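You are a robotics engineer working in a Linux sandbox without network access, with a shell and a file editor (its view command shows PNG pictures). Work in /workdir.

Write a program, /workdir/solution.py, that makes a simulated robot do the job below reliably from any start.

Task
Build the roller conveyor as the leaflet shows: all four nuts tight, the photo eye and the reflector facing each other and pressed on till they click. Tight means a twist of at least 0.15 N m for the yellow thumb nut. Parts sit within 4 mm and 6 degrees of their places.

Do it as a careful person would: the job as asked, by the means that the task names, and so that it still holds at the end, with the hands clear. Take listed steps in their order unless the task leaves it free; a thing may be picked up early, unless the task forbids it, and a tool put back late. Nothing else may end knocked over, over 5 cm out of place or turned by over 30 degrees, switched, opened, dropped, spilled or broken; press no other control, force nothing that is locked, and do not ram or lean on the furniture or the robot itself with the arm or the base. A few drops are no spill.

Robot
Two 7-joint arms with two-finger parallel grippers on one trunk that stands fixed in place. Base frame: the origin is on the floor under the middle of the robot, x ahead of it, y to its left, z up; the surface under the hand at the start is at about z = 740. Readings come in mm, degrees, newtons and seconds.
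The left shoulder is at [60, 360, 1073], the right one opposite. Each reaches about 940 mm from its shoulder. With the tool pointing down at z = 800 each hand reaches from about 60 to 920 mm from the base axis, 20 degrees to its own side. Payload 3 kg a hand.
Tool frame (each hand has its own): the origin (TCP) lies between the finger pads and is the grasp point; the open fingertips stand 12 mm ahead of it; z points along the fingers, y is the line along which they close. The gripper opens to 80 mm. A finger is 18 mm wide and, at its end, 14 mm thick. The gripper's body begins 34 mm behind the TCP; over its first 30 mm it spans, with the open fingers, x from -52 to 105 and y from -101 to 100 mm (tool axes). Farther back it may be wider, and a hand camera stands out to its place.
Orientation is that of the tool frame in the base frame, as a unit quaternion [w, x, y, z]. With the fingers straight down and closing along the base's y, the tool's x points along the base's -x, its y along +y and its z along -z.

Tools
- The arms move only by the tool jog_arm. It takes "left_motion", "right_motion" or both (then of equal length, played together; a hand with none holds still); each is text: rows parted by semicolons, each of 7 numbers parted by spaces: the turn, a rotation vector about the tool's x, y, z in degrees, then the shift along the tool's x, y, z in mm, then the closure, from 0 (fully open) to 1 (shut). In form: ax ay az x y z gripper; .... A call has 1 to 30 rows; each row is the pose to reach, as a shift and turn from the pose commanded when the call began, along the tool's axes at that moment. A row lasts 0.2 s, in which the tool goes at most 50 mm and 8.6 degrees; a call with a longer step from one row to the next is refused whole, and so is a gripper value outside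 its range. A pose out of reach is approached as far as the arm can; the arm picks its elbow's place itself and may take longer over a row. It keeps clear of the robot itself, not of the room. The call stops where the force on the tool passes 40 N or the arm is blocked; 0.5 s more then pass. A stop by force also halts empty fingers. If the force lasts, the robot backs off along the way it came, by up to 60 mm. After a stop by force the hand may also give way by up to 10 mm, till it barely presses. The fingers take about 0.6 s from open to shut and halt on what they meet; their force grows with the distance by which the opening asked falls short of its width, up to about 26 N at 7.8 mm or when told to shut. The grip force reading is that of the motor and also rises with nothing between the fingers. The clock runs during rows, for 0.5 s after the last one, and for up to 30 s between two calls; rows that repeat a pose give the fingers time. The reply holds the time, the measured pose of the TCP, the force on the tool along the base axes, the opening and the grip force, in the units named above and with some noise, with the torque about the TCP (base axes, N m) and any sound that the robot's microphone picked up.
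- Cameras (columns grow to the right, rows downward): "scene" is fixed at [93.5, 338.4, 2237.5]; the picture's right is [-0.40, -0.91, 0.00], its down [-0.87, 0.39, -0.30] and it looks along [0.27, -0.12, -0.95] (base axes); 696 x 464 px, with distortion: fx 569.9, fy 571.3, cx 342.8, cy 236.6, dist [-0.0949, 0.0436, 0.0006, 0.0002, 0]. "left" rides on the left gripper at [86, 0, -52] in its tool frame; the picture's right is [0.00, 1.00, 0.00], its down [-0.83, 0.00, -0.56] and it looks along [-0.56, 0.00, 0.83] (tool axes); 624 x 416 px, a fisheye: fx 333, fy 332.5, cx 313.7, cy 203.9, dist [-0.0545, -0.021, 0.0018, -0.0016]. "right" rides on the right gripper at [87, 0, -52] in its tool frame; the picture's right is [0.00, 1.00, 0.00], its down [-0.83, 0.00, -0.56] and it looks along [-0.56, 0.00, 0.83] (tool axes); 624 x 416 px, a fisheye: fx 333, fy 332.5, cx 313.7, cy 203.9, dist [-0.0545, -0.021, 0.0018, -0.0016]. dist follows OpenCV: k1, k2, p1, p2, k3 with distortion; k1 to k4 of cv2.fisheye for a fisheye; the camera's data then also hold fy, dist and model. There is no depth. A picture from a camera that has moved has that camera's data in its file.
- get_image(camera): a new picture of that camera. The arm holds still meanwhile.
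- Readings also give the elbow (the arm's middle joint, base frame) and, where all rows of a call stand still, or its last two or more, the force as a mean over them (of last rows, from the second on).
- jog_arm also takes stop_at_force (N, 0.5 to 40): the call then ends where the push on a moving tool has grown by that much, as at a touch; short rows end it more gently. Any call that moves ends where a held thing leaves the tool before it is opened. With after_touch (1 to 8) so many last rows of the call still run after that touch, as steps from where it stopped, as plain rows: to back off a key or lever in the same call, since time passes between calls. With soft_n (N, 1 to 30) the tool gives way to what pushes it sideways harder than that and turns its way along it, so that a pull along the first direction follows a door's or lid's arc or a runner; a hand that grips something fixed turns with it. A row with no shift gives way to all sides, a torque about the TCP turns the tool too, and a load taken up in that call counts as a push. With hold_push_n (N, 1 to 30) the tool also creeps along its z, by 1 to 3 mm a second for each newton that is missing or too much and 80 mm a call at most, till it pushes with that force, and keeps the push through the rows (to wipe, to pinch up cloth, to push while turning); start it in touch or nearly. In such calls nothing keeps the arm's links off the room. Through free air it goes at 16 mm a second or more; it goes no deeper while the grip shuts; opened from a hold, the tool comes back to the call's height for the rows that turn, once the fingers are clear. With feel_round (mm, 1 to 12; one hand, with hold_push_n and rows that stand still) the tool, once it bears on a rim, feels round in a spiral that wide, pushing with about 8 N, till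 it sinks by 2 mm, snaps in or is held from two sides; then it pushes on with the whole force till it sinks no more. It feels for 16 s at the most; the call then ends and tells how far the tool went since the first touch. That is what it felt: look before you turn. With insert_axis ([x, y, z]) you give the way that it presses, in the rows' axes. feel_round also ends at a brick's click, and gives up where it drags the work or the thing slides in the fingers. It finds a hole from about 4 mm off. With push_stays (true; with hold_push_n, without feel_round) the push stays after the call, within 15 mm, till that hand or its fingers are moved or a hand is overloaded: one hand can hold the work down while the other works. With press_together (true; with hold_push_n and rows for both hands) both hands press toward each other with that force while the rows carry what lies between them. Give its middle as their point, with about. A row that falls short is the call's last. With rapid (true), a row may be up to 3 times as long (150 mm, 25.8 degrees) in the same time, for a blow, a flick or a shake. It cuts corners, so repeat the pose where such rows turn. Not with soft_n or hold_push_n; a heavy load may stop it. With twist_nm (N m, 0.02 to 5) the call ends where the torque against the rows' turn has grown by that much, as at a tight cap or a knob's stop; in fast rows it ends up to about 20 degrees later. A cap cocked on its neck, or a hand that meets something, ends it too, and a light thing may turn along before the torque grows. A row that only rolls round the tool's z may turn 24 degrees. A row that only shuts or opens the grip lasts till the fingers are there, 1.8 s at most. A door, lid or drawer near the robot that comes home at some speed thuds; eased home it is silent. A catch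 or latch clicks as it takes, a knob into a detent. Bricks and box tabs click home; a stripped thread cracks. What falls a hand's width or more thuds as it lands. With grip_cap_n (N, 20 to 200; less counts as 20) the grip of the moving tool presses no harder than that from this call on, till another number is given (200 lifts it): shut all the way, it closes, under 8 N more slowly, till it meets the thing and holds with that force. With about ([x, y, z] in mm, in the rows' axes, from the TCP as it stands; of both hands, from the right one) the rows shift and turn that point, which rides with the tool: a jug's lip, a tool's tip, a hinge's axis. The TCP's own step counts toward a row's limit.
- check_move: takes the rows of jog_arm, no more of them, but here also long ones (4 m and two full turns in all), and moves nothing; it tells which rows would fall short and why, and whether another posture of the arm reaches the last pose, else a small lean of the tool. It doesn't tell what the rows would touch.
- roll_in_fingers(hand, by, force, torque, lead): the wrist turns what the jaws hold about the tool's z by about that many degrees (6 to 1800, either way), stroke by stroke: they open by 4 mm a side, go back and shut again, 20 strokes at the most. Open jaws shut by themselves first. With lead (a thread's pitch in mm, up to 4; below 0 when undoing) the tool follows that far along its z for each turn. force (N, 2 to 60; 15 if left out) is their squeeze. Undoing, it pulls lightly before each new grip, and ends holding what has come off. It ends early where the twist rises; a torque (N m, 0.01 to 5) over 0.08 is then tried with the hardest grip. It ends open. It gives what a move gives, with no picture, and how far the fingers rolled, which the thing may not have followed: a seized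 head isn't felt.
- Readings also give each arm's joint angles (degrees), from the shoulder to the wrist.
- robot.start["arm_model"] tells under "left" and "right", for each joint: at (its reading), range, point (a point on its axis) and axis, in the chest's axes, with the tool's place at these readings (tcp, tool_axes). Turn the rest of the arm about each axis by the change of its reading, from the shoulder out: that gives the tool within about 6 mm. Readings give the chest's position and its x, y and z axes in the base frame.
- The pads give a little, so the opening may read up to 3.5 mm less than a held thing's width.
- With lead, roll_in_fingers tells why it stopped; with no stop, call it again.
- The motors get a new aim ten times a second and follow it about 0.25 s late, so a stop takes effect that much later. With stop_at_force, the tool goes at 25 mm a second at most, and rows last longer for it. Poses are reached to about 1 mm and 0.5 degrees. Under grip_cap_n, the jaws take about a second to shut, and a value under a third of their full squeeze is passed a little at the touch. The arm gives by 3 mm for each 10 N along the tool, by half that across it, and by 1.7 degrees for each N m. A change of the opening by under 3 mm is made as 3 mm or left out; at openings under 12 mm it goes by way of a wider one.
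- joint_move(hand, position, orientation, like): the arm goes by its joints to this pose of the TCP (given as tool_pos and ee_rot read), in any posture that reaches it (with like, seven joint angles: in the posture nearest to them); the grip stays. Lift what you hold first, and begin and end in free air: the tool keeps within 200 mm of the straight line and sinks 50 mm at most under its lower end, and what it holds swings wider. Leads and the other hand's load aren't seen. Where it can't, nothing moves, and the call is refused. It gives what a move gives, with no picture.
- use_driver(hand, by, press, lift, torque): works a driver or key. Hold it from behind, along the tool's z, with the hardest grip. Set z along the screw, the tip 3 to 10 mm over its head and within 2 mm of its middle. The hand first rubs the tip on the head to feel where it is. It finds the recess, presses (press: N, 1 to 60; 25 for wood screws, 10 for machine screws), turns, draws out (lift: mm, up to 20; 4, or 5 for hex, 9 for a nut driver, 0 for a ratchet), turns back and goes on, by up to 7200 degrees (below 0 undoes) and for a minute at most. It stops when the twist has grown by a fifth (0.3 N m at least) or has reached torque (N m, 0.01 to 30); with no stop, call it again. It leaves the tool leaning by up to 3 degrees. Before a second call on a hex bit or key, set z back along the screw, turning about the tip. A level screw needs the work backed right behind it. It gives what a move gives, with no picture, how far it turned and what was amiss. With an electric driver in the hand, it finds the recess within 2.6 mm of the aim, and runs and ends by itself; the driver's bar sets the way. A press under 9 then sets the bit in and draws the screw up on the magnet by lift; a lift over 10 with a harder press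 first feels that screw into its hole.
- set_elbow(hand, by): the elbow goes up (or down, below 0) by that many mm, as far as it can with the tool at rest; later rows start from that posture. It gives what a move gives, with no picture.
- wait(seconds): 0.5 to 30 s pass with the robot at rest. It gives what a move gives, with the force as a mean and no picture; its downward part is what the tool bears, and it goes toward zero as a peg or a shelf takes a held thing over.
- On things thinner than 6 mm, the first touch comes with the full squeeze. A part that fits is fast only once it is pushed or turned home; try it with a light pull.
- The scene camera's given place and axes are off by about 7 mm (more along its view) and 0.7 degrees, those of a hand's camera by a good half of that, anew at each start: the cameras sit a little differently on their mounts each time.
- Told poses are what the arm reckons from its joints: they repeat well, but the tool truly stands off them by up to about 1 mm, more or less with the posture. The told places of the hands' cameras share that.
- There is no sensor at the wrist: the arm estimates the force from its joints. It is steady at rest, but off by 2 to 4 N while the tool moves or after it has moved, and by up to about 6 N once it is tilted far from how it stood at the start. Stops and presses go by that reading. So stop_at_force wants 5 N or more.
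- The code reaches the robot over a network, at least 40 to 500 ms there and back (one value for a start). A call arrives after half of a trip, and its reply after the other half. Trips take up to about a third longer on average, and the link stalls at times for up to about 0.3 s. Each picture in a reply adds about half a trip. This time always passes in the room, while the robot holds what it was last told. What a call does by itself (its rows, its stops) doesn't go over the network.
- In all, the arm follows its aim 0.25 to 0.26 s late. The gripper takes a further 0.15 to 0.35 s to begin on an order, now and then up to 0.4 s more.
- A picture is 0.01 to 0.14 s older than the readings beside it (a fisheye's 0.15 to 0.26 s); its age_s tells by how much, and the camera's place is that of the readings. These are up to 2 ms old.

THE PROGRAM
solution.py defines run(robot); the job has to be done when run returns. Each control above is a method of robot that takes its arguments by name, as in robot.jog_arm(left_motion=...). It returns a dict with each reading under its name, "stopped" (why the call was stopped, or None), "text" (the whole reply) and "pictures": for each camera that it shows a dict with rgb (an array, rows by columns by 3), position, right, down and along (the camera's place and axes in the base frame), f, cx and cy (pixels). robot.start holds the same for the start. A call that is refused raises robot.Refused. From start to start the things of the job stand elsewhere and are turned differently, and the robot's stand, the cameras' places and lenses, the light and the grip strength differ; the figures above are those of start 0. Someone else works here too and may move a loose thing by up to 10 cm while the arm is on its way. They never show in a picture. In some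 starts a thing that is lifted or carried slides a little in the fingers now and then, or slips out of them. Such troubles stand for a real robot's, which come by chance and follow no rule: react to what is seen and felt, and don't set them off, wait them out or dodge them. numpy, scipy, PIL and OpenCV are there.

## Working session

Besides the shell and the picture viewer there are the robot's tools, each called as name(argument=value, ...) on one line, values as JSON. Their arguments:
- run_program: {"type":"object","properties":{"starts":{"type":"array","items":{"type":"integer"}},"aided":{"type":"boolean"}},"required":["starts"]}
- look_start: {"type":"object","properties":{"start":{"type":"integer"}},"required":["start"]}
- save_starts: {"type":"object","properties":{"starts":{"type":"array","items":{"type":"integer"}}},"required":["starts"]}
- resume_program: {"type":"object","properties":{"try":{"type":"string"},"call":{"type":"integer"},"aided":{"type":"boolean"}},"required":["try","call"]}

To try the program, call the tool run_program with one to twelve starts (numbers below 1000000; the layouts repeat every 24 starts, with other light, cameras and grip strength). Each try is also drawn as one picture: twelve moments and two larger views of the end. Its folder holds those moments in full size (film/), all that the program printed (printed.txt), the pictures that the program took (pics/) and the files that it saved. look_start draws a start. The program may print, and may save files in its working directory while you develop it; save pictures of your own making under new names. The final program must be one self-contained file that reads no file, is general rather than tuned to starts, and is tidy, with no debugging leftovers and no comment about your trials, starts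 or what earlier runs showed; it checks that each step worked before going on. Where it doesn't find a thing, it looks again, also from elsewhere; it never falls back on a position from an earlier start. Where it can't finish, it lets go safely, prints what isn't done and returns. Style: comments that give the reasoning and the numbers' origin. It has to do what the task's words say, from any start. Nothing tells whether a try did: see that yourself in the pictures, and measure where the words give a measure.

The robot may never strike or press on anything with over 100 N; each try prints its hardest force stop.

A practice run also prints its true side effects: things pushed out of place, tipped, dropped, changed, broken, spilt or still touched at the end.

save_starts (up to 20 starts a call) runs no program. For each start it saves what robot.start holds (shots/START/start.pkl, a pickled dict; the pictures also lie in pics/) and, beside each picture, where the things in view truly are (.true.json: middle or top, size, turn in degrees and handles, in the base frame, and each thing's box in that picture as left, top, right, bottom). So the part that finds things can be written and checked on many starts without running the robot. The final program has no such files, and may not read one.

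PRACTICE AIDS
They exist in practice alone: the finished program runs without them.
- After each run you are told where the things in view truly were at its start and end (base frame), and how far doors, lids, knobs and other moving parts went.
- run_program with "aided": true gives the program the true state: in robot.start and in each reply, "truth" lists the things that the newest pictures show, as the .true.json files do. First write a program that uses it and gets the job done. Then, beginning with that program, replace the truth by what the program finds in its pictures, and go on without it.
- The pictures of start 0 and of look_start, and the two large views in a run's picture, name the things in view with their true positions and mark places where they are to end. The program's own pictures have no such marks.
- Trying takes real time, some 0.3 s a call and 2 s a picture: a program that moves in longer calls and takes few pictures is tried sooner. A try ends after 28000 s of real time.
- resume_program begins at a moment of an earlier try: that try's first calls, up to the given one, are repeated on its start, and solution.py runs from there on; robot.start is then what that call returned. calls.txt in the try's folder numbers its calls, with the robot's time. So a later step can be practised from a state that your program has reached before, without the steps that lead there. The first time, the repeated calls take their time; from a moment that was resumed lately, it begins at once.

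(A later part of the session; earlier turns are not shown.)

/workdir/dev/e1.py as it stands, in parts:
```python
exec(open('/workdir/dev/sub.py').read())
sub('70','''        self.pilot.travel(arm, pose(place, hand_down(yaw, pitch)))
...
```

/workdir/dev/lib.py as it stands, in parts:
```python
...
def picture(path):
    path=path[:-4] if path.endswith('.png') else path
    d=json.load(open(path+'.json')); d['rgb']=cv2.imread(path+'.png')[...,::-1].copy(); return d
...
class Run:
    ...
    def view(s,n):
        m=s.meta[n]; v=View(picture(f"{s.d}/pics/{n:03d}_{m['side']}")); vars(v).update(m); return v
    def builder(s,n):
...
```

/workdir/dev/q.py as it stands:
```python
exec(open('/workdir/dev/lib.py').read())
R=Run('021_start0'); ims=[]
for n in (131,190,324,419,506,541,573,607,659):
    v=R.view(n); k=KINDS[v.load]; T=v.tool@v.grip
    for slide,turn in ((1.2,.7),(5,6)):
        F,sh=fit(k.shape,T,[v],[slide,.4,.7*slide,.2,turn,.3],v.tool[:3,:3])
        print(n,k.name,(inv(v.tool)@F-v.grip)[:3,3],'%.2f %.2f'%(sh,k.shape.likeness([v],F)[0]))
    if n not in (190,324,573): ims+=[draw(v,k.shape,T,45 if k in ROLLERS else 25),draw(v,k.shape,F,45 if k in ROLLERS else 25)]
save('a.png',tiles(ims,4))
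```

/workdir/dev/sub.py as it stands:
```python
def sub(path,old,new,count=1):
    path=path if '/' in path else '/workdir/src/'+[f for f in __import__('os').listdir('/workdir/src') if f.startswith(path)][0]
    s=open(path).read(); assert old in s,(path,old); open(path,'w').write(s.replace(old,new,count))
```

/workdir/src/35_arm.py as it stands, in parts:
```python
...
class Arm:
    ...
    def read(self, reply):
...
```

View /workdir/view/a.png

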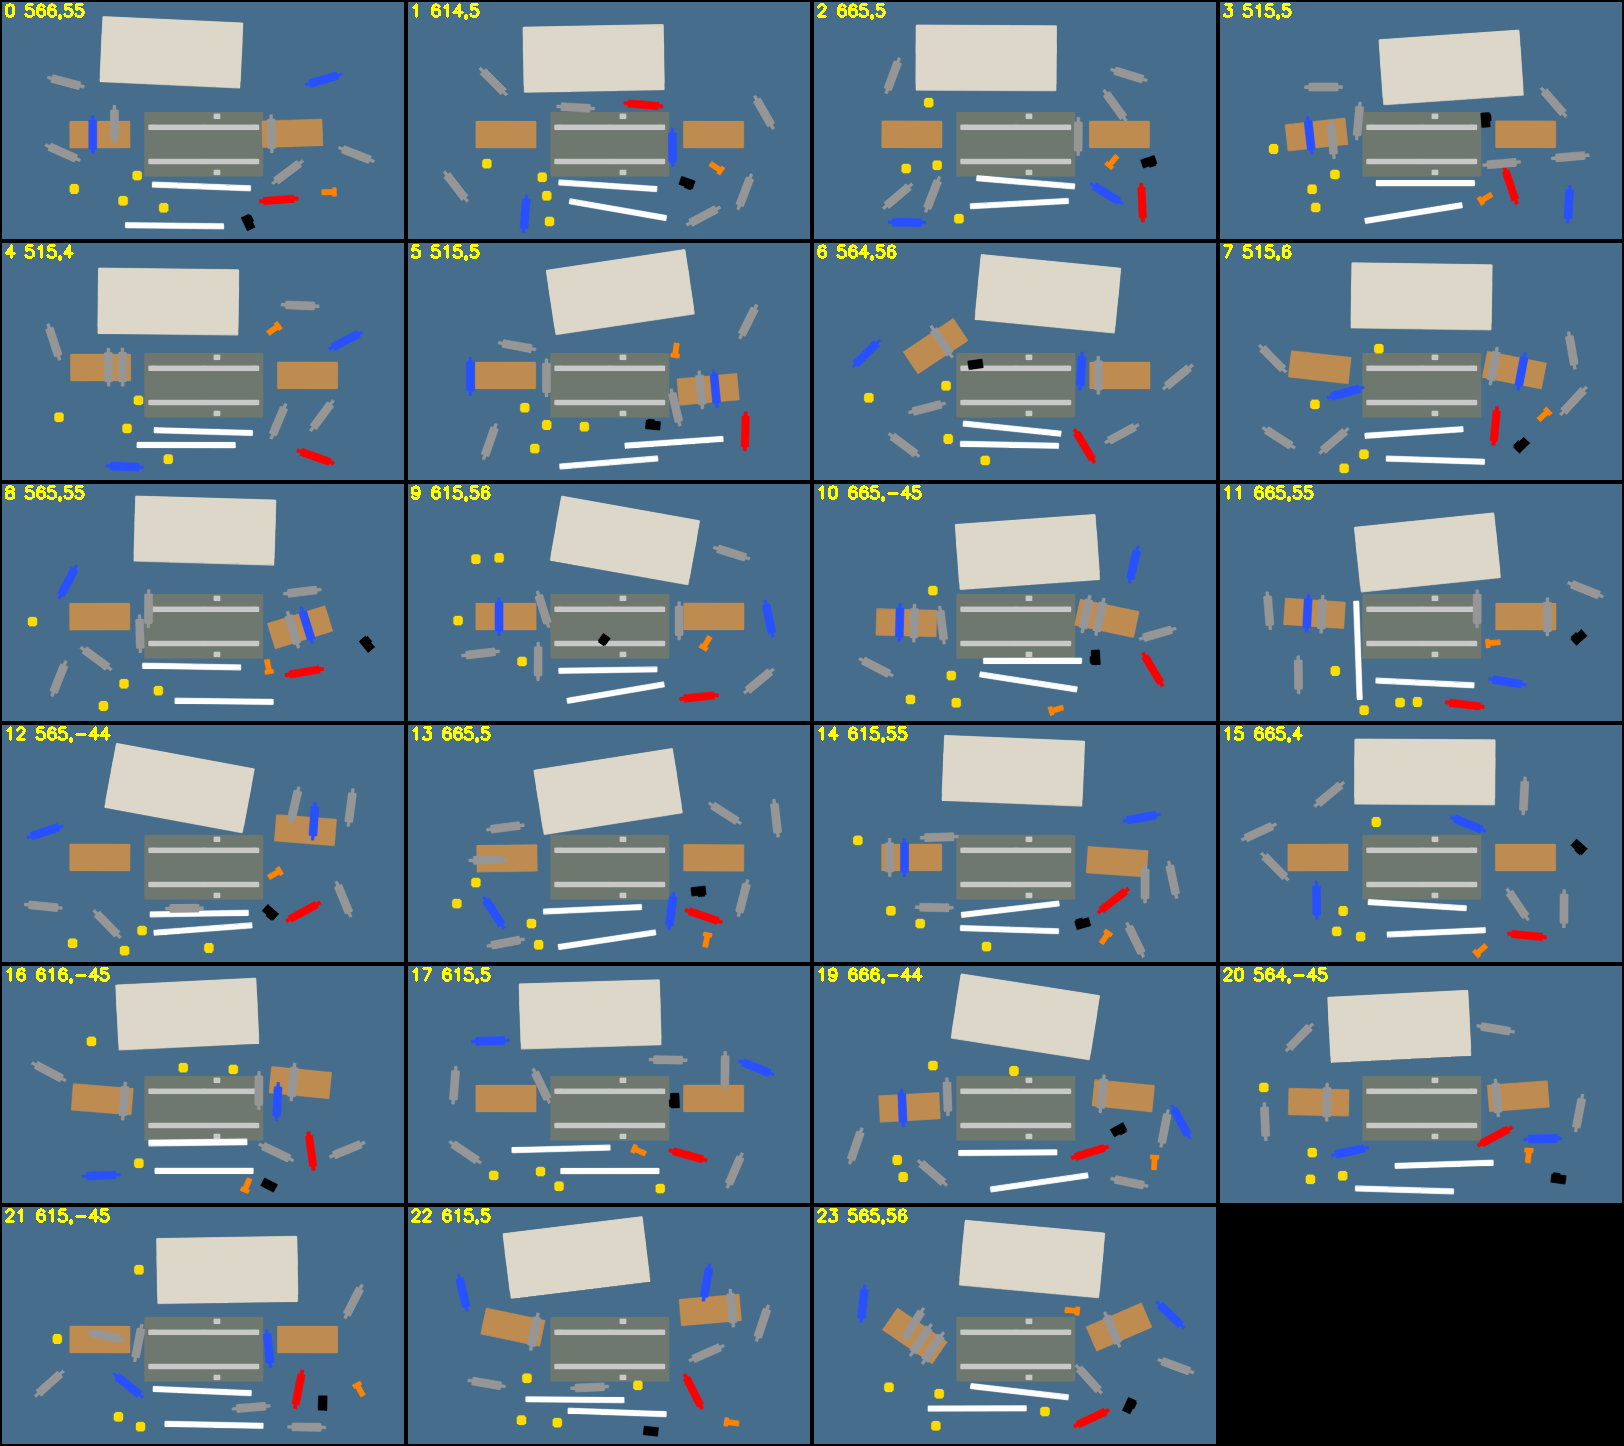

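```bash
cd /workdir; ls runs/021_start0/pics | grep png | tr '\n' ' ' | cut -c1-700; echo; ls runs/021_start0/pics | grep -c png; python - <<'E'
exec(open('/workdir/dev/lib.py').read())
R=Run('021_start0'); print(len(R.meta),list(R.meta)[:40])
E
```

```text
000_left.png 000_right.png 000_scene.png 007_left.png 011_left.png 015_left.png 018_left.png 022_left.png 026_left.png 030_left.png 033_left.png 037_left.png 044_right.png 048_right.png 052_right.png 056_right.png 060_right.png 064_right.png 067_right.png 071_right.png 076_right.png 082_left.png 086_left.png 090_left.png 098_left.png 102_left.png 105_left.png 109_left.png 112_left.png 116_left.png 123_left.png 126_left.png 130_left.png 136_right.png 139_right.png 142_right.png 148_right.png 151_right.png 160_right.png 174_right.png 181_left.png 184_left.png 201_left.png 205_left.png 208_left.png 225_left.png 239_left.png 246_left.png 250_left.png 263_left.png 277_left.png 282_right.png 285_r

99
96 [6, 9, 12, 15, 18, 21, 24, 27, 30, 35, 38, 41, 44, 47, 50, 53, 56, 60, 65, 68, 71, 78, 81, 84, 87, 90, 93, 99, 102, 105, 110, 113, 116, 120, 123, 131, 144, 150, 153, 168]
```

```bash
cd /workdir; python - <<'E'
exec(open('/workdir/dev/sub.py').read())
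sub('/workdir/dev/lib.py','''picture(f"{s.d}/pics/{n:03d}_{m['side']}")''','''picture(sorted(glob.glob(s.d+'/pics/*.png'),key=lambda f:int(f.split('/')[-1].split('_')[0]))[3+list(s.meta).index(n)])''')
E
OMP_NUM_THREADS=1 python dev/q.py
```

```text
131 blue roller [ 0.02  0.27 -0.75] 0.71 0.91
131 blue roller [ 0.27  0.25 -1.05] 0.70 0.91
190 blue roller [ 0.12  0.21 -0.39] 0.74 1.00
190 blue roller [ 0.31  0.2  -0.56] 0.75 1.00
324 guide rail [-0.43  0.16  0.06] 0.88 0.48
324 guide rail [-0.52  0.13 -0.26] 0.84 0.49
419 thumb nut [-0.32  0.16 -0.04] 0.84 1.00
419 thumb nut [-2.41  0.18  1.26] 0.88 1.00
506 thumb nut [-0.    0.14  0.09] 0.82 1.00
506 thumb nut [-2.68  0.14  1.56] 0.95 1.00
541 thumb nut [0.53 0.17 0.83] 0.74 1.00
541 thumb nut [-2.54  0.17  2.65] 0.93 1.00
573 end stop [-0.53  0.23 -0.16] 0.84 1.00
573 end stop [-0.67  0.23 -0.28] 0.90 1.00
607 reflector [-0.31  0.17  0.1 ] 0.71 1.00
607 reflector [-2.09  0.21  1.97] 0.94 1.00
659 photo eye [-0.04  0.16  0.45] 0.57 0.95
659 photo eye [-1.    0.22  1.74] 0.71 0.93
```

View /workdir/view/a.png

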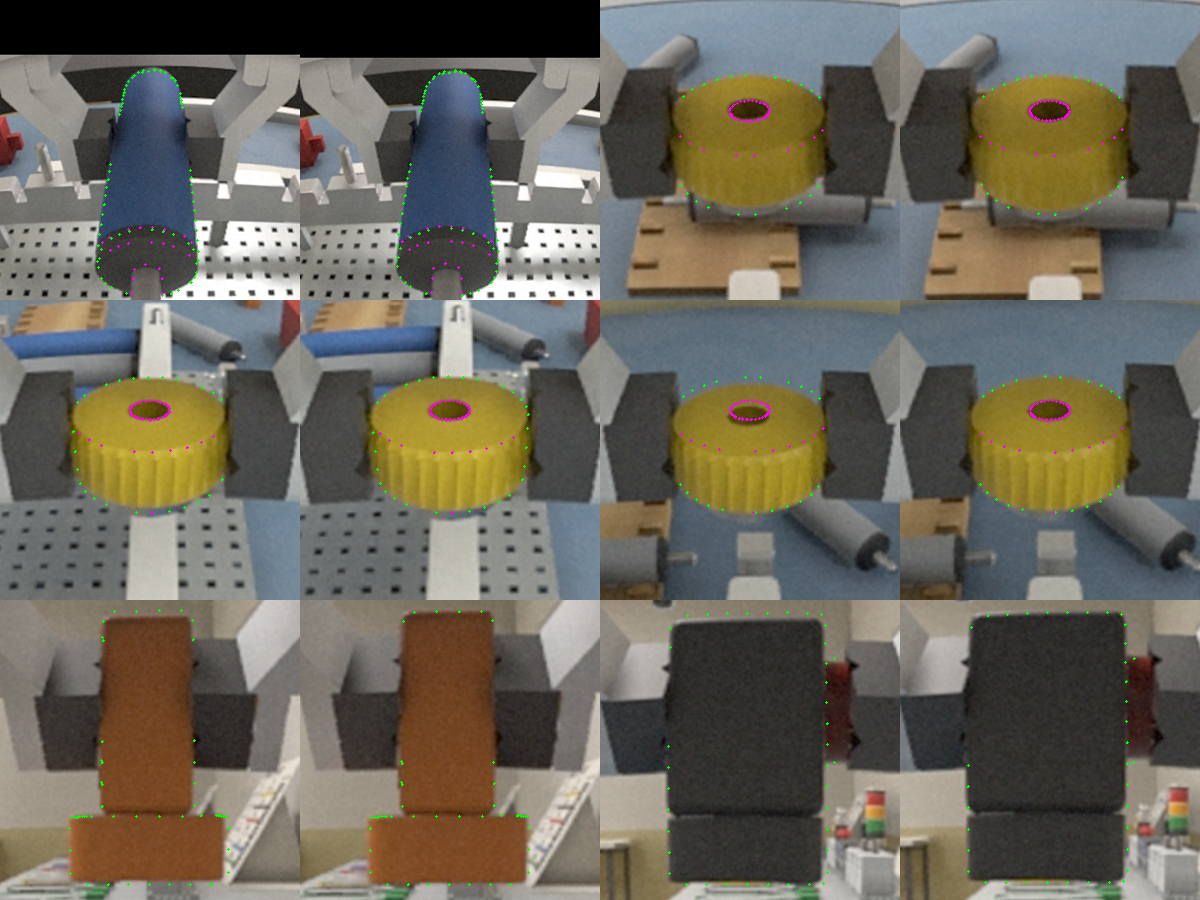

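```bash
cd /workdir; wc -l src/*.py dev/*.py; cat src/10_geometry.py src/15_sizes.py src/20_camera.py
```

```text
    84 src/10_geometry.py
    13 src/15_sizes.py
   113 src/20_camera.py
   106 src/25_solids.py
    71 src/30_kin.py
    95 src/35_arm.py
   117 src/40_plate.py
   190 src/45_shapes.py
   115 src/50_parts.py
   144 src/55_search.py
   265 src/60_planner.py
    52 src/65_pilot.py
   184 src/70_lookout.py
   190 src/80_builder.py
    27 dev/aims.py
    48 dev/base.py
     7 dev/build.py
    21 dev/c1.py
    33 dev/c2.py
    41 dev/calib.py
    54 dev/cam.py
    16 dev/e1.py
    30 dev/e2.py
    46 dev/g1.py
    85 dev/lib.py
    15 dev/m1.py
     6 dev/m2.py
    10 dev/m3.py
    22 dev/m4.py
    25 dev/m5.py
    13 dev/mont.py
    38 dev/mv.py
    46 dev/p1.py
    21 dev/p2.py
     9 dev/q.py
    36 dev/reg.py
     3 dev/sub.py
    35 dev/survey_prog.py
     6 dev/t1.py
    39 dev/t10.py
    15 dev/t11.py
    16 dev/t12.py
    18 dev/t13.py
    23 dev/t14.py
    16 dev/t15.py
     8 dev/t2.py
    12 dev/t3.py
    21 dev/t4.py
    17 dev/t5.py
     9 dev/t6.py
    23 dev/t7.py
     7 dev/t8.py
    11 dev/t9.py
    13 dev/tk.py
    15 dev/top.py
    87 dev/trace.py
     7 dev/truth.py
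     8 dev/v1.py
  2797 total
from collections import namedtuple
from functools import cache, cached_property
from itertools import product

import numpy as np
import cv2
from scipy import ndimage
from scipy.optimize import least_squares
from scipy.spatial.transform import Rotation

X, Y, Z = np.eye(3)


def rot(axis, degrees):
    return Rotation.from_rotvec(np.asarray(axis, float) * np.radians(degrees)).as_matrix()


def turn_vector(R):
    return np.degrees(Rotation.from_matrix(R).as_rotvec())


def pose(p=(0, 0, 0), R=None):
    T = np.eye(4)
    T[:3, 3] = p
    if R is not None:
        T[:3, :3] = R
    return T


def nudge(v):
    """The pose of a shift v[:3] (mm) with a rotation vector v[3:] (degrees)."""
    return pose(v[:3], rot(v[3:6], 1))


def inv(T):
    return pose(-T[:3, :3].T @ T[:3, 3], T[:3, :3].T)


def apply(T, points):
    return np.asarray(points, float) @ T[:3, :3].T + T[:3, 3]


def shifted(T, d):
    return pose(T[:3, 3] + d, T[:3, :3])


def raised(T, level):
    return shifted(T, max(level - T[2, 3], 0) * Z)


def apart(A, B):
    """How far two poses lie apart, in mm and in degrees."""
    return norm(A[:3, 3] - B[:3, 3]), norm(turn_vector(A[:3, :3] @ B[:3, :3].T))


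def heading(v):
    return np.degrees(np.arctan2(v[1], v[0]))


def wrap(degrees, period=360):
    return (degrees + period / 2) % period - period / 2


def norm(v):
    return np.linalg.norm(v, axis=-1)


def hand_down(yaw=0.0, pitch=0.0):
    """Fingers down with the camera looking toward `yaw`; `pitch` swings the fingers that way too."""
    return rot(Z, yaw) @ rot(Y, -pitch) @ np.diag([-1.0, 1.0, -1.0])


def lean(T):
    """How many degrees the fingers of a hand pose (or of many) are off straight down."""
    return np.degrees(np.arccos(np.clip(-T[..., 2, 2], -1, 1)))


def level_frame(T):
    """Upright axes at a thing, with x along whichever of its own axes lies flattest."""
    return pose(T[:3, 3], rot(Z, heading(T[:3, 0] if abs(T[2, 0]) < 0.8 else T[:3, 2])))


def unit(v):
    return v / np.maximum(norm(v), 1e-9)[..., None]
BENCH = 740.0           # height of the bench top, as the task gives it

# The frame, measured from close pictures. Its origin is the middle of the plate's hole grid,
# x runs across the conveyor (away from the robot), y along it (to the left), z up.
PITCH = 12.7                                    # the plate has 15 x 28 square holes at half an inch
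HOLE_X, HOLE_Y = (np.arange(15) - 7) * PITCH, (np.arange(28) - 13.5) * PITCH
PLATE_LEVEL = 11.3                              # of the holes above the bench
BAR_X, BAR_TOP, AXLE = 52.0, 58.7, 50.7         # the two side bars, 12 thick, and the rollers' height
SLOT_Y = 150.0 - 38.0 * np.arange(8)            # roller slots, from the left
STOP_Y, STOP_SEAT = -150.0, 36.6                # the end stop's slot, and its underside when seated
STUD_Y, STUD_TOP = (131.0, -97.0), 81.2
POST_X, POST_Y, POST_SEAT, POST_TOP = 85.0, -40.0, 64.7, 73.0
LEAFLET_LEAN = 28.3                             # degrees back from upright
class View:
    """A picture with its lens; T carries the camera's axes (right, down, along) into the base frame."""

    def __init__(self, picture):
        self.rgb = np.ascontiguousarray(picture["rgb"][..., :3])
        u, _, vt = np.linalg.svd(np.array([picture[k] for k in ("right", "down", "along")], float).T)
        self.told = pose(picture["position"], u @ vt)
        self.T = self.told.copy()
        self.focal = np.array([picture["f"], picture.get("fy", picture["f"])], float)
        self.centre = np.array([picture["cx"], picture["cy"]], float)
        self.dist = np.array(picture["dist"], float)
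        self.size = np.array(self.rgb.shape[1::-1])
        self.tool, self.opening = np.eye(4), 80.0       # the hand's pose and opening tell what it hides
        self.bench = None

    @cached_property
    def tint(self):
        return tints(self.rgb, self.bench)

    @cached_property
    def smooth(self):
        return cv2.GaussianBlur(self.rgb.astype(np.float32), (0, 0), 0.6)

    @property
    def eye(self):
        return self.T[:3, 3]

    def bend(self, angle):
        k, a2 = self.dist, angle * angle
        return 1 + a2 * (k[0] + a2 * (k[1] + a2 * (k[2] + a2 * k[3])))

    def project(self, points, T=None):
        T = self.T if T is None else T
        q = (np.asarray(points, float) - T[:3, 3]) @ T[:3, :3]
        r = np.maximum(np.hypot(q[..., 0], q[..., 1]), 1e-9)
        angle = np.arctan2(r, q[..., 2])
        inside = np.minimum(angle, 1.2)             # the lens polynomial folds back farther out
        scale = (inside * self.bend(inside) + angle - inside) / r
        return q[..., :2] * scale[..., None] * self.focal + self.centre

    def rays(self, uv):
        d = (np.asarray(uv, float) - self.centre) / self.focal
        r = np.maximum(norm(d), 1e-9)
        angle = r
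        for _ in range(12):
            angle = r / self.bend(np.minimum(angle, 1.2))
        q = np.concatenate([d * (np.sin(angle) / r)[..., None], np.cos(angle)[..., None]], -1)
        return q @ self.T[:3, :3].T

    def on_level(self, uv, z):
        d = self.rays(uv)
        return self.eye + d * ((z - self.eye[2]) / np.minimum(d[..., 2], -1e-6))[..., None]

    def inside(self, uv, margin=3):
        """Within the picture and within the lens's bright circle, which ends at about 0.98 rad."""
        return ((uv >= margin) & (uv <= self.size - 1 - margin)).all(-1) & (norm((uv - self.centre) / self.focal) < 0.93)

    def sees(self, points, screens=None):
        """Whether each point is in the picture, and behind neither the hand nor one of the boxes `screens`."""
        seen = self.inside(self.project(points))
        screens = hand_screens(self.opening).moved(self.tool) + (screens or Boxes())
        seen[seen] = ~screens.hide(self.eye, points[seen])
        return seen

    def sample(self, image, uv, smooth=cv2.INTER_LINEAR):
        flat = uv.astype(np.float32).reshape(-1, uv.shape[-2], 2)
        out = cv2.remap(image, flat[..., 0], flat[..., 1], smooth, borderMode=cv2.BORDER_CONSTANT)
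        return out.reshape(uv.shape[:-1] + image.shape[2:])


def sheet(T, xs, ys):
    """The points (x, y, 0) of the frame T as a raster: rows go with x, columns with y."""
    return T[:3, 3] + np.asarray(xs)[:, None, None] * T[:3, 0] + np.asarray(ys)[None, :, None] * T[:3, 1]


ANY, BENCH_BLUE, BLUE, GREY, WHITE, BLACK, YELLOW, RED, ORANGE, WOOD = range(10)


def shades(rgb):
    """Log red over green, log blue over green and log green: the first two don't change with the light."""
    r, g, b = np.log(cv2.GaussianBlur(rgb.astype(np.float32), (0, 0), 0.7) + 1).transpose(2, 0, 1)
    return np.stack([r - g, b - g, g], -1)


def bench_shade(views, plate):
    """How the bench looks to one camera: the median over the open ground at both ends of the plate."""
    ground = sheet(shifted(plate, -PLATE_LEVEL * Z), np.arange(-240, 90, 6.0), np.r_[-480:-200:6.0, 200:480:6.0])
    found = [v.sample(shades(v.rgb), v.project(ground))[v.sees(ground)] for v in views]
    return np.median(np.vstack(found), 0)


def tints(rgb, bench):
    """For each pixel, how much it looks like each of the colours above, from 0 to 1.

    The bench is the reference for the camera's colour cast and exposure. The bounds lie midway
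    between the colours that the parts show against it; a grey is 0.19 redder and 0.18 less blue."""
    shade = shades(rgb) - bench.astype(np.float32)
    on_bench = (np.abs(shade[..., :2]) < 0.07).all(-1) & (shade[..., 2] > -1.2)
    light = shade[..., 2] - (np.median(shade[on_bench, 2]) if on_bench.sum() > 3000 else 0)
    redness = shade[..., 0] - 0.19
    warmth = redness - shade[..., 1] - 0.18
    hue = redness / np.maximum(warmth, 0.2)

    def above(value, bound, blur):
        return np.clip(0.5 + (value - bound) / blur, 0, 1)

    plain = above(warmth, -0.18, 0.16) * above(-warmth, -0.3, 0.2)
    warm = above(warmth, 0.45, 0.3)
    amber = above(hue, 0.25, 0.1) * above(-hue, -0.68, 0.15)
    return [0 * light, above(-warmth, 0.18, 0.16) * above(warmth, -0.68, 0.25), above(-warmth, 0.68, 0.25),
            plain * above(light, -0.55, 0.3) * above(-light, -0.68, 0.2), plain * above(light, 0.35, 0.3),
            plain * above(-light, 0.1, 0.4), warm * above(-hue, -0.25, 0.1), warm * above(hue, 0.68, 0.15),
            amber * above(redness, 0.52, 0.12), amber * warm * above(-redness, -0.52, 0.12)]
```

```bash
cd /workdir; cat src/25_solids.py src/30_kin.py src/35_arm.py
```

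```text
class Boxes:
    """A set of boxes, each a pose and three half sizes: what a hand may hit and what hides things."""

    def __init__(self, items=()):
        self.items = list(items)

    def __add__(self, other):
        return Boxes(self.items + other.items)

    @cached_property
    def arrays(self):
        return np.array([B for B, _ in self.items]).reshape(-1, 4, 4), np.array([h for _, h in self.items]).reshape(-1, 3)

    def moved(self, T):
        return Boxes((T @ B, half) for B, half in self.items)

    def near(self, point, reach):
        B, half = self.arrays
        outside = np.abs(np.einsum("kj,kji->ki", point - B[:, :3, 3], B[:, :3, :3])) - half
        return Boxes(item for item, d in zip(self.items, norm(np.maximum(outside, 0))) if d < reach)

    def gap(self, points):
        """The distance from each point to the nearest box, below zero inside one."""
        nearest = np.full(points.shape[:-1], 1e3, np.float32)
        for B, half in self.items:
            d = np.abs((points - B[:3, 3]) @ B[:3, :3]) - half
            nearest = np.minimum(nearest, norm(np.maximum(d, 0)) + np.minimum(d.max(-1), 0))
        return nearest

    def clearance(self, poses, obstacles, enough=20.0):
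        """How far these boxes keep from the obstacles at each of the poses, by separating axes."""
        least = np.full(len(poses), enough)
        if not len(poses):
            return least
        A, mine = self.arrays
        A = poses[:, None] @ A
        middle = A[..., :3, 3].mean((0, 1))
        for B, half in obstacles.near(middle, (norm(A[..., :3, 3] - middle) + norm(mine)).max() + enough).items:
            t = (A[..., :3, 3] - B[:3, 3]) @ B[:3, :3]
            n, m = np.nonzero(norm(np.maximum(np.abs(t) - half, 0)) - norm(mine) < least[:, None])
            R = A[n, m, :3, :3].transpose(0, 2, 1) @ B[:3, :3]
            axes = np.concatenate([np.broadcast_to(np.eye(3), R.shape), R] + [np.cross(e, R) for e in (X, Y, Z)], 1)
            apart = (np.abs(axes @ t[n, m, :, None]) - np.abs(axes @ R.transpose(0, 2, 1)) @ mine[m, :, None])[..., 0]
            apart = (apart - np.abs(axes) @ half - 1e-3) / (norm(axes) + 1e-6)
            np.minimum.at(least, n, apart.max(1))
        return least

    def hide(self, eye, points, grow=0.0):
        """Whether the line of sight to each point passes through a box."""
        rays = (points - eye).reshape(-1, 3)
        directions, hidden = unit(rays), np.zeros(len(rays), bool)
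        for B, half in self.items:
            middle, radius = B[:3, 3] - eye, norm(half + grow)
            toward = np.flatnonzero(directions @ middle > np.sqrt(norm(middle) ** 2 - radius ** 2)
                                    if norm(middle) > radius else ~hidden)
            if len(toward):
                start, step = -middle @ B[:3, :3], rays[toward] @ B[:3, :3] + 1e-9
                a, b = (-half - grow - start) / step, (half + grow - start) / step
                enter, leave = np.minimum(a, b).max(-1), np.maximum(a, b).min(-1)
                hidden[toward] |= (enter < leave) & (leave > 0) & (enter < 1)
        return hidden.reshape(points.shape[:-1])


def box(xs, ys, zs):
    spans = np.array([xs, ys, zs], float)
    return pose(spans.mean(1)), np.abs(spans[:, 1] - spans[:, 0]) / 2


def frame_boxes():
    items = [box((-95.5, 95.5), (-178, 178), (-PLATE_LEVEL, 0.5))]
    for s in (-1, 1):
        items.append(box((46 * s, 58 * s), (-166, 166), (28.7, BAR_TOP)))
        items.append(box((79 * s, 91 * s), (POST_Y - 8, POST_Y + 8), (0, POST_TOP)))
        items += [box((49 * s, 55 * s), (y - 3, y + 3), (BAR_TOP, STUD_TOP)) for y in STUD_Y]
        items += [box((47 * s, 57 * s), (y - 5, y + 5), (0, 28.7)) for y in (-152, 0, 152)]
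    return Boxes(items)


def leaflet_boxes(T):
    """The sheet, and behind it the prop that it leans on."""
    prop = Boxes([box((20, 195), (-211, 211), (0, 35)), box((110, 195), (-211, 211), (0, 205))])
    return Boxes([box((0, 3), (-211, 211), (0, 297))]).moved(T) + prop.moved(T @ pose(R=rot(Y, -LEAFLET_LEAN)))


def hand_boxes(opening):
    """The hand in its tool frame. The pads are exact; body, camera and wrist carry 2 to 5 mm of margin."""
    items = [box((-23, 23), (-103, 103), (-52, -32)), box((-34, 34), (-103, 103), (-107, -50)),
             box((-55, -20), (-20, 20), (-80, -39)), box((20, 111), (-18, 18), (-82, -41)),
             box((-48, 48), (-48, 48), (-215, -105))]
    for s in (-1, 1):
        y = opening / 2
        items += [box((-9, 9), (s * y, s * (y + 14)), (-7, 12)),
                  box((-11, 11), (s * y, s * (y + 18)), (-13, -7)),
                  box((-11, 11), (s * y, s * (y + 27)), (-34, -13))]
    return Boxes(items)


def hand_screens(opening):
    """The fingers and the hand's body as its own camera sees them, a little enlarged."""
    items = [box((-25, 25), (-105, 105), (-110, -32))]
    for s in (-1, 1):
        y = opening / 2
        items += [box((-10.5, 10.5), (s * (y - 0.5), s * (y + 16)), (-9, 13.5)),
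                  box((-12, 12), (s * (y + 4), s * (y + 23)), (-20, -7)),
                  box((-12, 12), (s * (y - 2), s * (y + 30)), (-34, -20))]
    return Boxes(items)
class Kinematics:
    """The arm's chain as robot.start describes it, for choosing postures and foreseeing reach."""

    def __init__(self, model, chest):
        self.at = np.array(model["at"], float)
        self.low, self.high = np.array(model["range"], float).T
        self.axis = np.array(model["axis"], float) @ chest[:3, :3].T
        self.axis /= norm(self.axis)[:, None]
        self.point = apply(chest, model["point"])
        u, _, vt = np.linalg.svd(np.array(model["tool_axes"], float).T)
        self.tool = chest @ pose(model["tcp"], u @ vt)
        self.shoulder = self.point[0]
        self.sense = np.sign(self.axis[0, 2])       # the left arm counts its turns mirrored
        self.cross = np.array([np.cross(np.eye(3), a) for a in self.axis])

    def forward(self, q):
        """For postures (n, 7): the tool's place and axes, and each joint's point and axis."""
        angle = np.radians(q - self.at)
        R, t = np.tile(np.eye(3), (len(q), 1, 1)), np.zeros((len(q), 3))
        points, axes = [], []
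        for j, K in enumerate(self.cross):
            points.append(R @ self.point[j] + t)
            axes.append(R @ self.axis[j])
            a = angle[:, j, None, None]
            R = R @ (np.eye(3) + np.sin(a) * K + (1 - np.cos(a)) * (K @ K))
            t = points[-1] - R @ self.point[j]
        return R @ self.tool[:3, 3] + t, R @ self.tool[:3, :3], np.stack(points, 1), np.stack(axes, 1)

    def poses(self, q):
        return np.array([pose(p, R) for p, R in zip(*self.forward(q)[:2])])

    def solve(self, T, seed=None):
        """Postures for the poses T (n, 4, 4) with the elbow upright, and whether each is reached."""
        p, R = T[:, :3, 3], T[:, :3, :3]
        if seed is None:
            out = p - self.shoulder
            azimuth = np.degrees(np.arctan2(out[:, 1], out[:, 0]))
            yaw = np.degrees(np.arctan2(-R[:, 0, 1], R[:, 1, 1]))
            middle = (self.low[6] + self.high[6]) / 2
            q = np.tile([0.0, 20, 0, 120, 0, 45, 0], (len(T), 1))
            q[:, 0] = self.sense * azimuth
            q[:, 6] = middle + wrap(self.sense * (azimuth - yaw) - middle)
        else:
            q = np.tile(np.asarray(seed, float), (len(T), 1))
        low, high = self.low + 4, self.high - 4
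        high[3] -= 4                                # a folded forearm would meet the upper arm
        low[3] += 22                                # a straight elbow leaves no reach to correct with
        for step in range(40):
            tp, tR, points, axes = self.forward(q)
            error = np.hstack([(p - tp) / 300, Rotation.from_matrix(R @ tR.transpose(0, 2, 1)).as_rotvec()])
            J = np.concatenate([np.cross(axes, tp[:, None] - points) / 300, axes], 2).transpose(0, 2, 1)
            # The spare freedom keeps joint 3 near zero, which holds the elbow over the arm, off the walls.
            weight = np.array([0, 0, 0.06, 0, 0.015, 0, 0]) * (1 if step < 30 else 0.05)
            H = J.transpose(0, 2, 1) @ J + np.diag(weight ** 2 + 1e-3)
            g = np.einsum("nij,ni->nj", J, error) - weight ** 2 * np.radians(q)
            pinned = ((q <= low) & (g < 0)) | ((q >= high) & (g > 0))
            H += pinned[:, :, None] * np.eye(7) * 1e3
            dq = np.degrees(np.linalg.solve(H, g[..., None])[..., 0])
            q = np.clip(q + dq * np.minimum(1, 20 / np.maximum(np.abs(dq).max(1, keepdims=True), 1e-9)), low, high)
        return q, norm(error) < 0.004

    def strain(self, q):
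        """A cost for postures near a limit or with a twisted wrist, where the robot swings the elbow far out."""
        slack = np.minimum(q - self.low - 22 * (np.arange(7) == 3), self.high - q)
        return ((np.maximum(30 - slack, 0) / 20) ** 2).sum(1) + (q[:, 2] / 25) ** 2 + (q[:, 4] / 60) ** 2

    def gap(self, q, obstacles):
        """How far the forearm and the wrist, as balls of 65 mm radius, keep from the obstacles."""
        p, R, points, _ = self.forward(q)
        forearm = points[:, 3, None] + np.linspace(0, 1, 6)[:, None] * (points[:, 4] - points[:, 3])[:, None]
        return obstacles.gap(np.concatenate([forearm, (p - 215 * R[..., 2])[:, None]], 1)).min(1) - 65
class Setback(Exception):
    """A step did not go as planned; a fresh look and another try may mend it."""


class Arm:
    """One arm with its hand and camera. Poses are in the base frame, less this arm's own bias."""

    def __init__(self, robot, side):
        start = robot.start
        self.robot, self.side = robot, side
        self.kin = Kinematics(start["arm_model"][side], pose(start["chest position"], np.array(start["chest axes"]).T))
        self.bias = np.zeros(3)
        self.closure = 0.0
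        self.bench = None               # the bench's colour in this hand's camera
        self.load = self.grip = None    # the thing in the fingers, and its pose in the tool frame
        self.read(start)
        self.aim = self.T.copy()        # the commanded pose, from which the robot counts its rows
        self.told_mount = inv(self.T) @ View(start["pictures"][side]).told
        self.mount = self.told_mount.copy()

    def read(self, reply):
        w, x, y, z = reply[self.side + "_ee_rot"]
        self.T = pose(np.add(reply[self.side + "_tool_pos"], self.bias), Rotation.from_quat([x, y, z, w]).as_matrix())
        self.q = np.array(reply[self.side + "_joint angles"], float)
        self.force = np.array(reply[self.side + "_ft_force"], float)
        self.width = float(reply[self.side + "_width"])
        self.reply = reply
        return reply["stopped"]

    def play(self, rows, **options):
        text = "; ".join(" ".join(f"{v:.3f}" for v in row) for row in rows)
        return self.read(self.robot.jog_arm(**{self.side + "_motion": text}, **options))

    def glide(self, T, speed=100.0, **options):
        """A straight move at `speed` mm/s, where a degree counts as 4 mm; returns why it stopped, if it did."""
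        while True:
            step = inv(self.aim) @ T
            whole = np.r_[turn_vector(step[:3, :3]), step[:3, 3]]
            n = int(max(norm(whole[3:]), 4 * norm(whole[:3])) / (0.2 * speed)) + 1
            rows = [np.r_[whole * k / n, self.closure] for k in range(1, min(n, 30) + 1)]
            stopped = self.play(rows, **options)
            self.aim = self.aim @ nudge(np.r_[rows[-1][3:6], rows[-1][:3]])
            if stopped:
                self.resync()
            if stopped or n <= 30:
                return stopped

    def resync(self):
        """After a call that ended where it chose, the robot counts its rows from about where it stands."""
        turned = norm(turn_vector(self.T[:3, :3] @ self.aim[:3, :3].T)) > 1
        self.aim = pose(self.T[:3, 3], (self.T if turned else self.aim)[:3, :3])

    def move(self, T, speed=100.0, **options):
        stopped = self.glide(T, speed, **options)
        if stopped:
            raise Setback(f"the {self.side} arm was stopped: {stopped}")

    def settle(self, T, reach=0.3, lean=0.3):
        """Goes to T and takes out the error of some tenths of a mm and a degree that each move leaves."""
        self.move(T, 50)
        for _ in range(6):
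            shift, turn = T[:3, 3] - self.T[:3, 3], turn_vector(T[:3, :3] @ self.T[:3, :3].T)
            if norm(shift) < reach and norm(turn) < lean:
                break
            self.move(pose(self.aim[:3, 3] + 0.8 * shift * (norm(shift) >= reach),
                           rot(turn, 0.8 * (norm(turn) >= lean)) @ self.aim[:3, :3]), 50)

    def swing(self, T, q):
        """Through free air by the joints, into the posture q."""
        x, y, z, w = Rotation.from_matrix(T[:3, :3]).as_quat()
        try:
            stopped = self.read(self.robot.joint_move(hand=self.side, position=(T[:3, 3] - self.bias).tolist(),
                                                      orientation=[w, x, y, z], like=np.asarray(q).tolist()))
        except self.robot.Refused:
            return self.move(T, 150)
        self.aim = T.copy()
        if stopped:
            self.resync()
            raise Setback(f"the {self.side} arm was stopped: {stopped}")

    def fingers(self, opening):
        self.closure = 1 - opening / 80
        self.play([np.r_[np.zeros(6), self.closure]] * 2)

    def look(self):
        self.read(self.robot.wait(seconds=0.5))     # a picture is up to 0.26 s old, and has to show the hand at rest
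        view = View(self.robot.get_image(camera=self.side)["pictures"][self.side])
        view.tool = shifted(view.told @ inv(self.told_mount), self.bias)
        view.T = view.tool @ self.mount
        view.opening, view.bench = self.width, self.bench
        return view

    def body(self):
        """The hand with what it holds, in the tool frame."""
        return hand_boxes(self.width) + (self.load.kind.shape.boxes.moved(self.grip) if self.load else Boxes())
```

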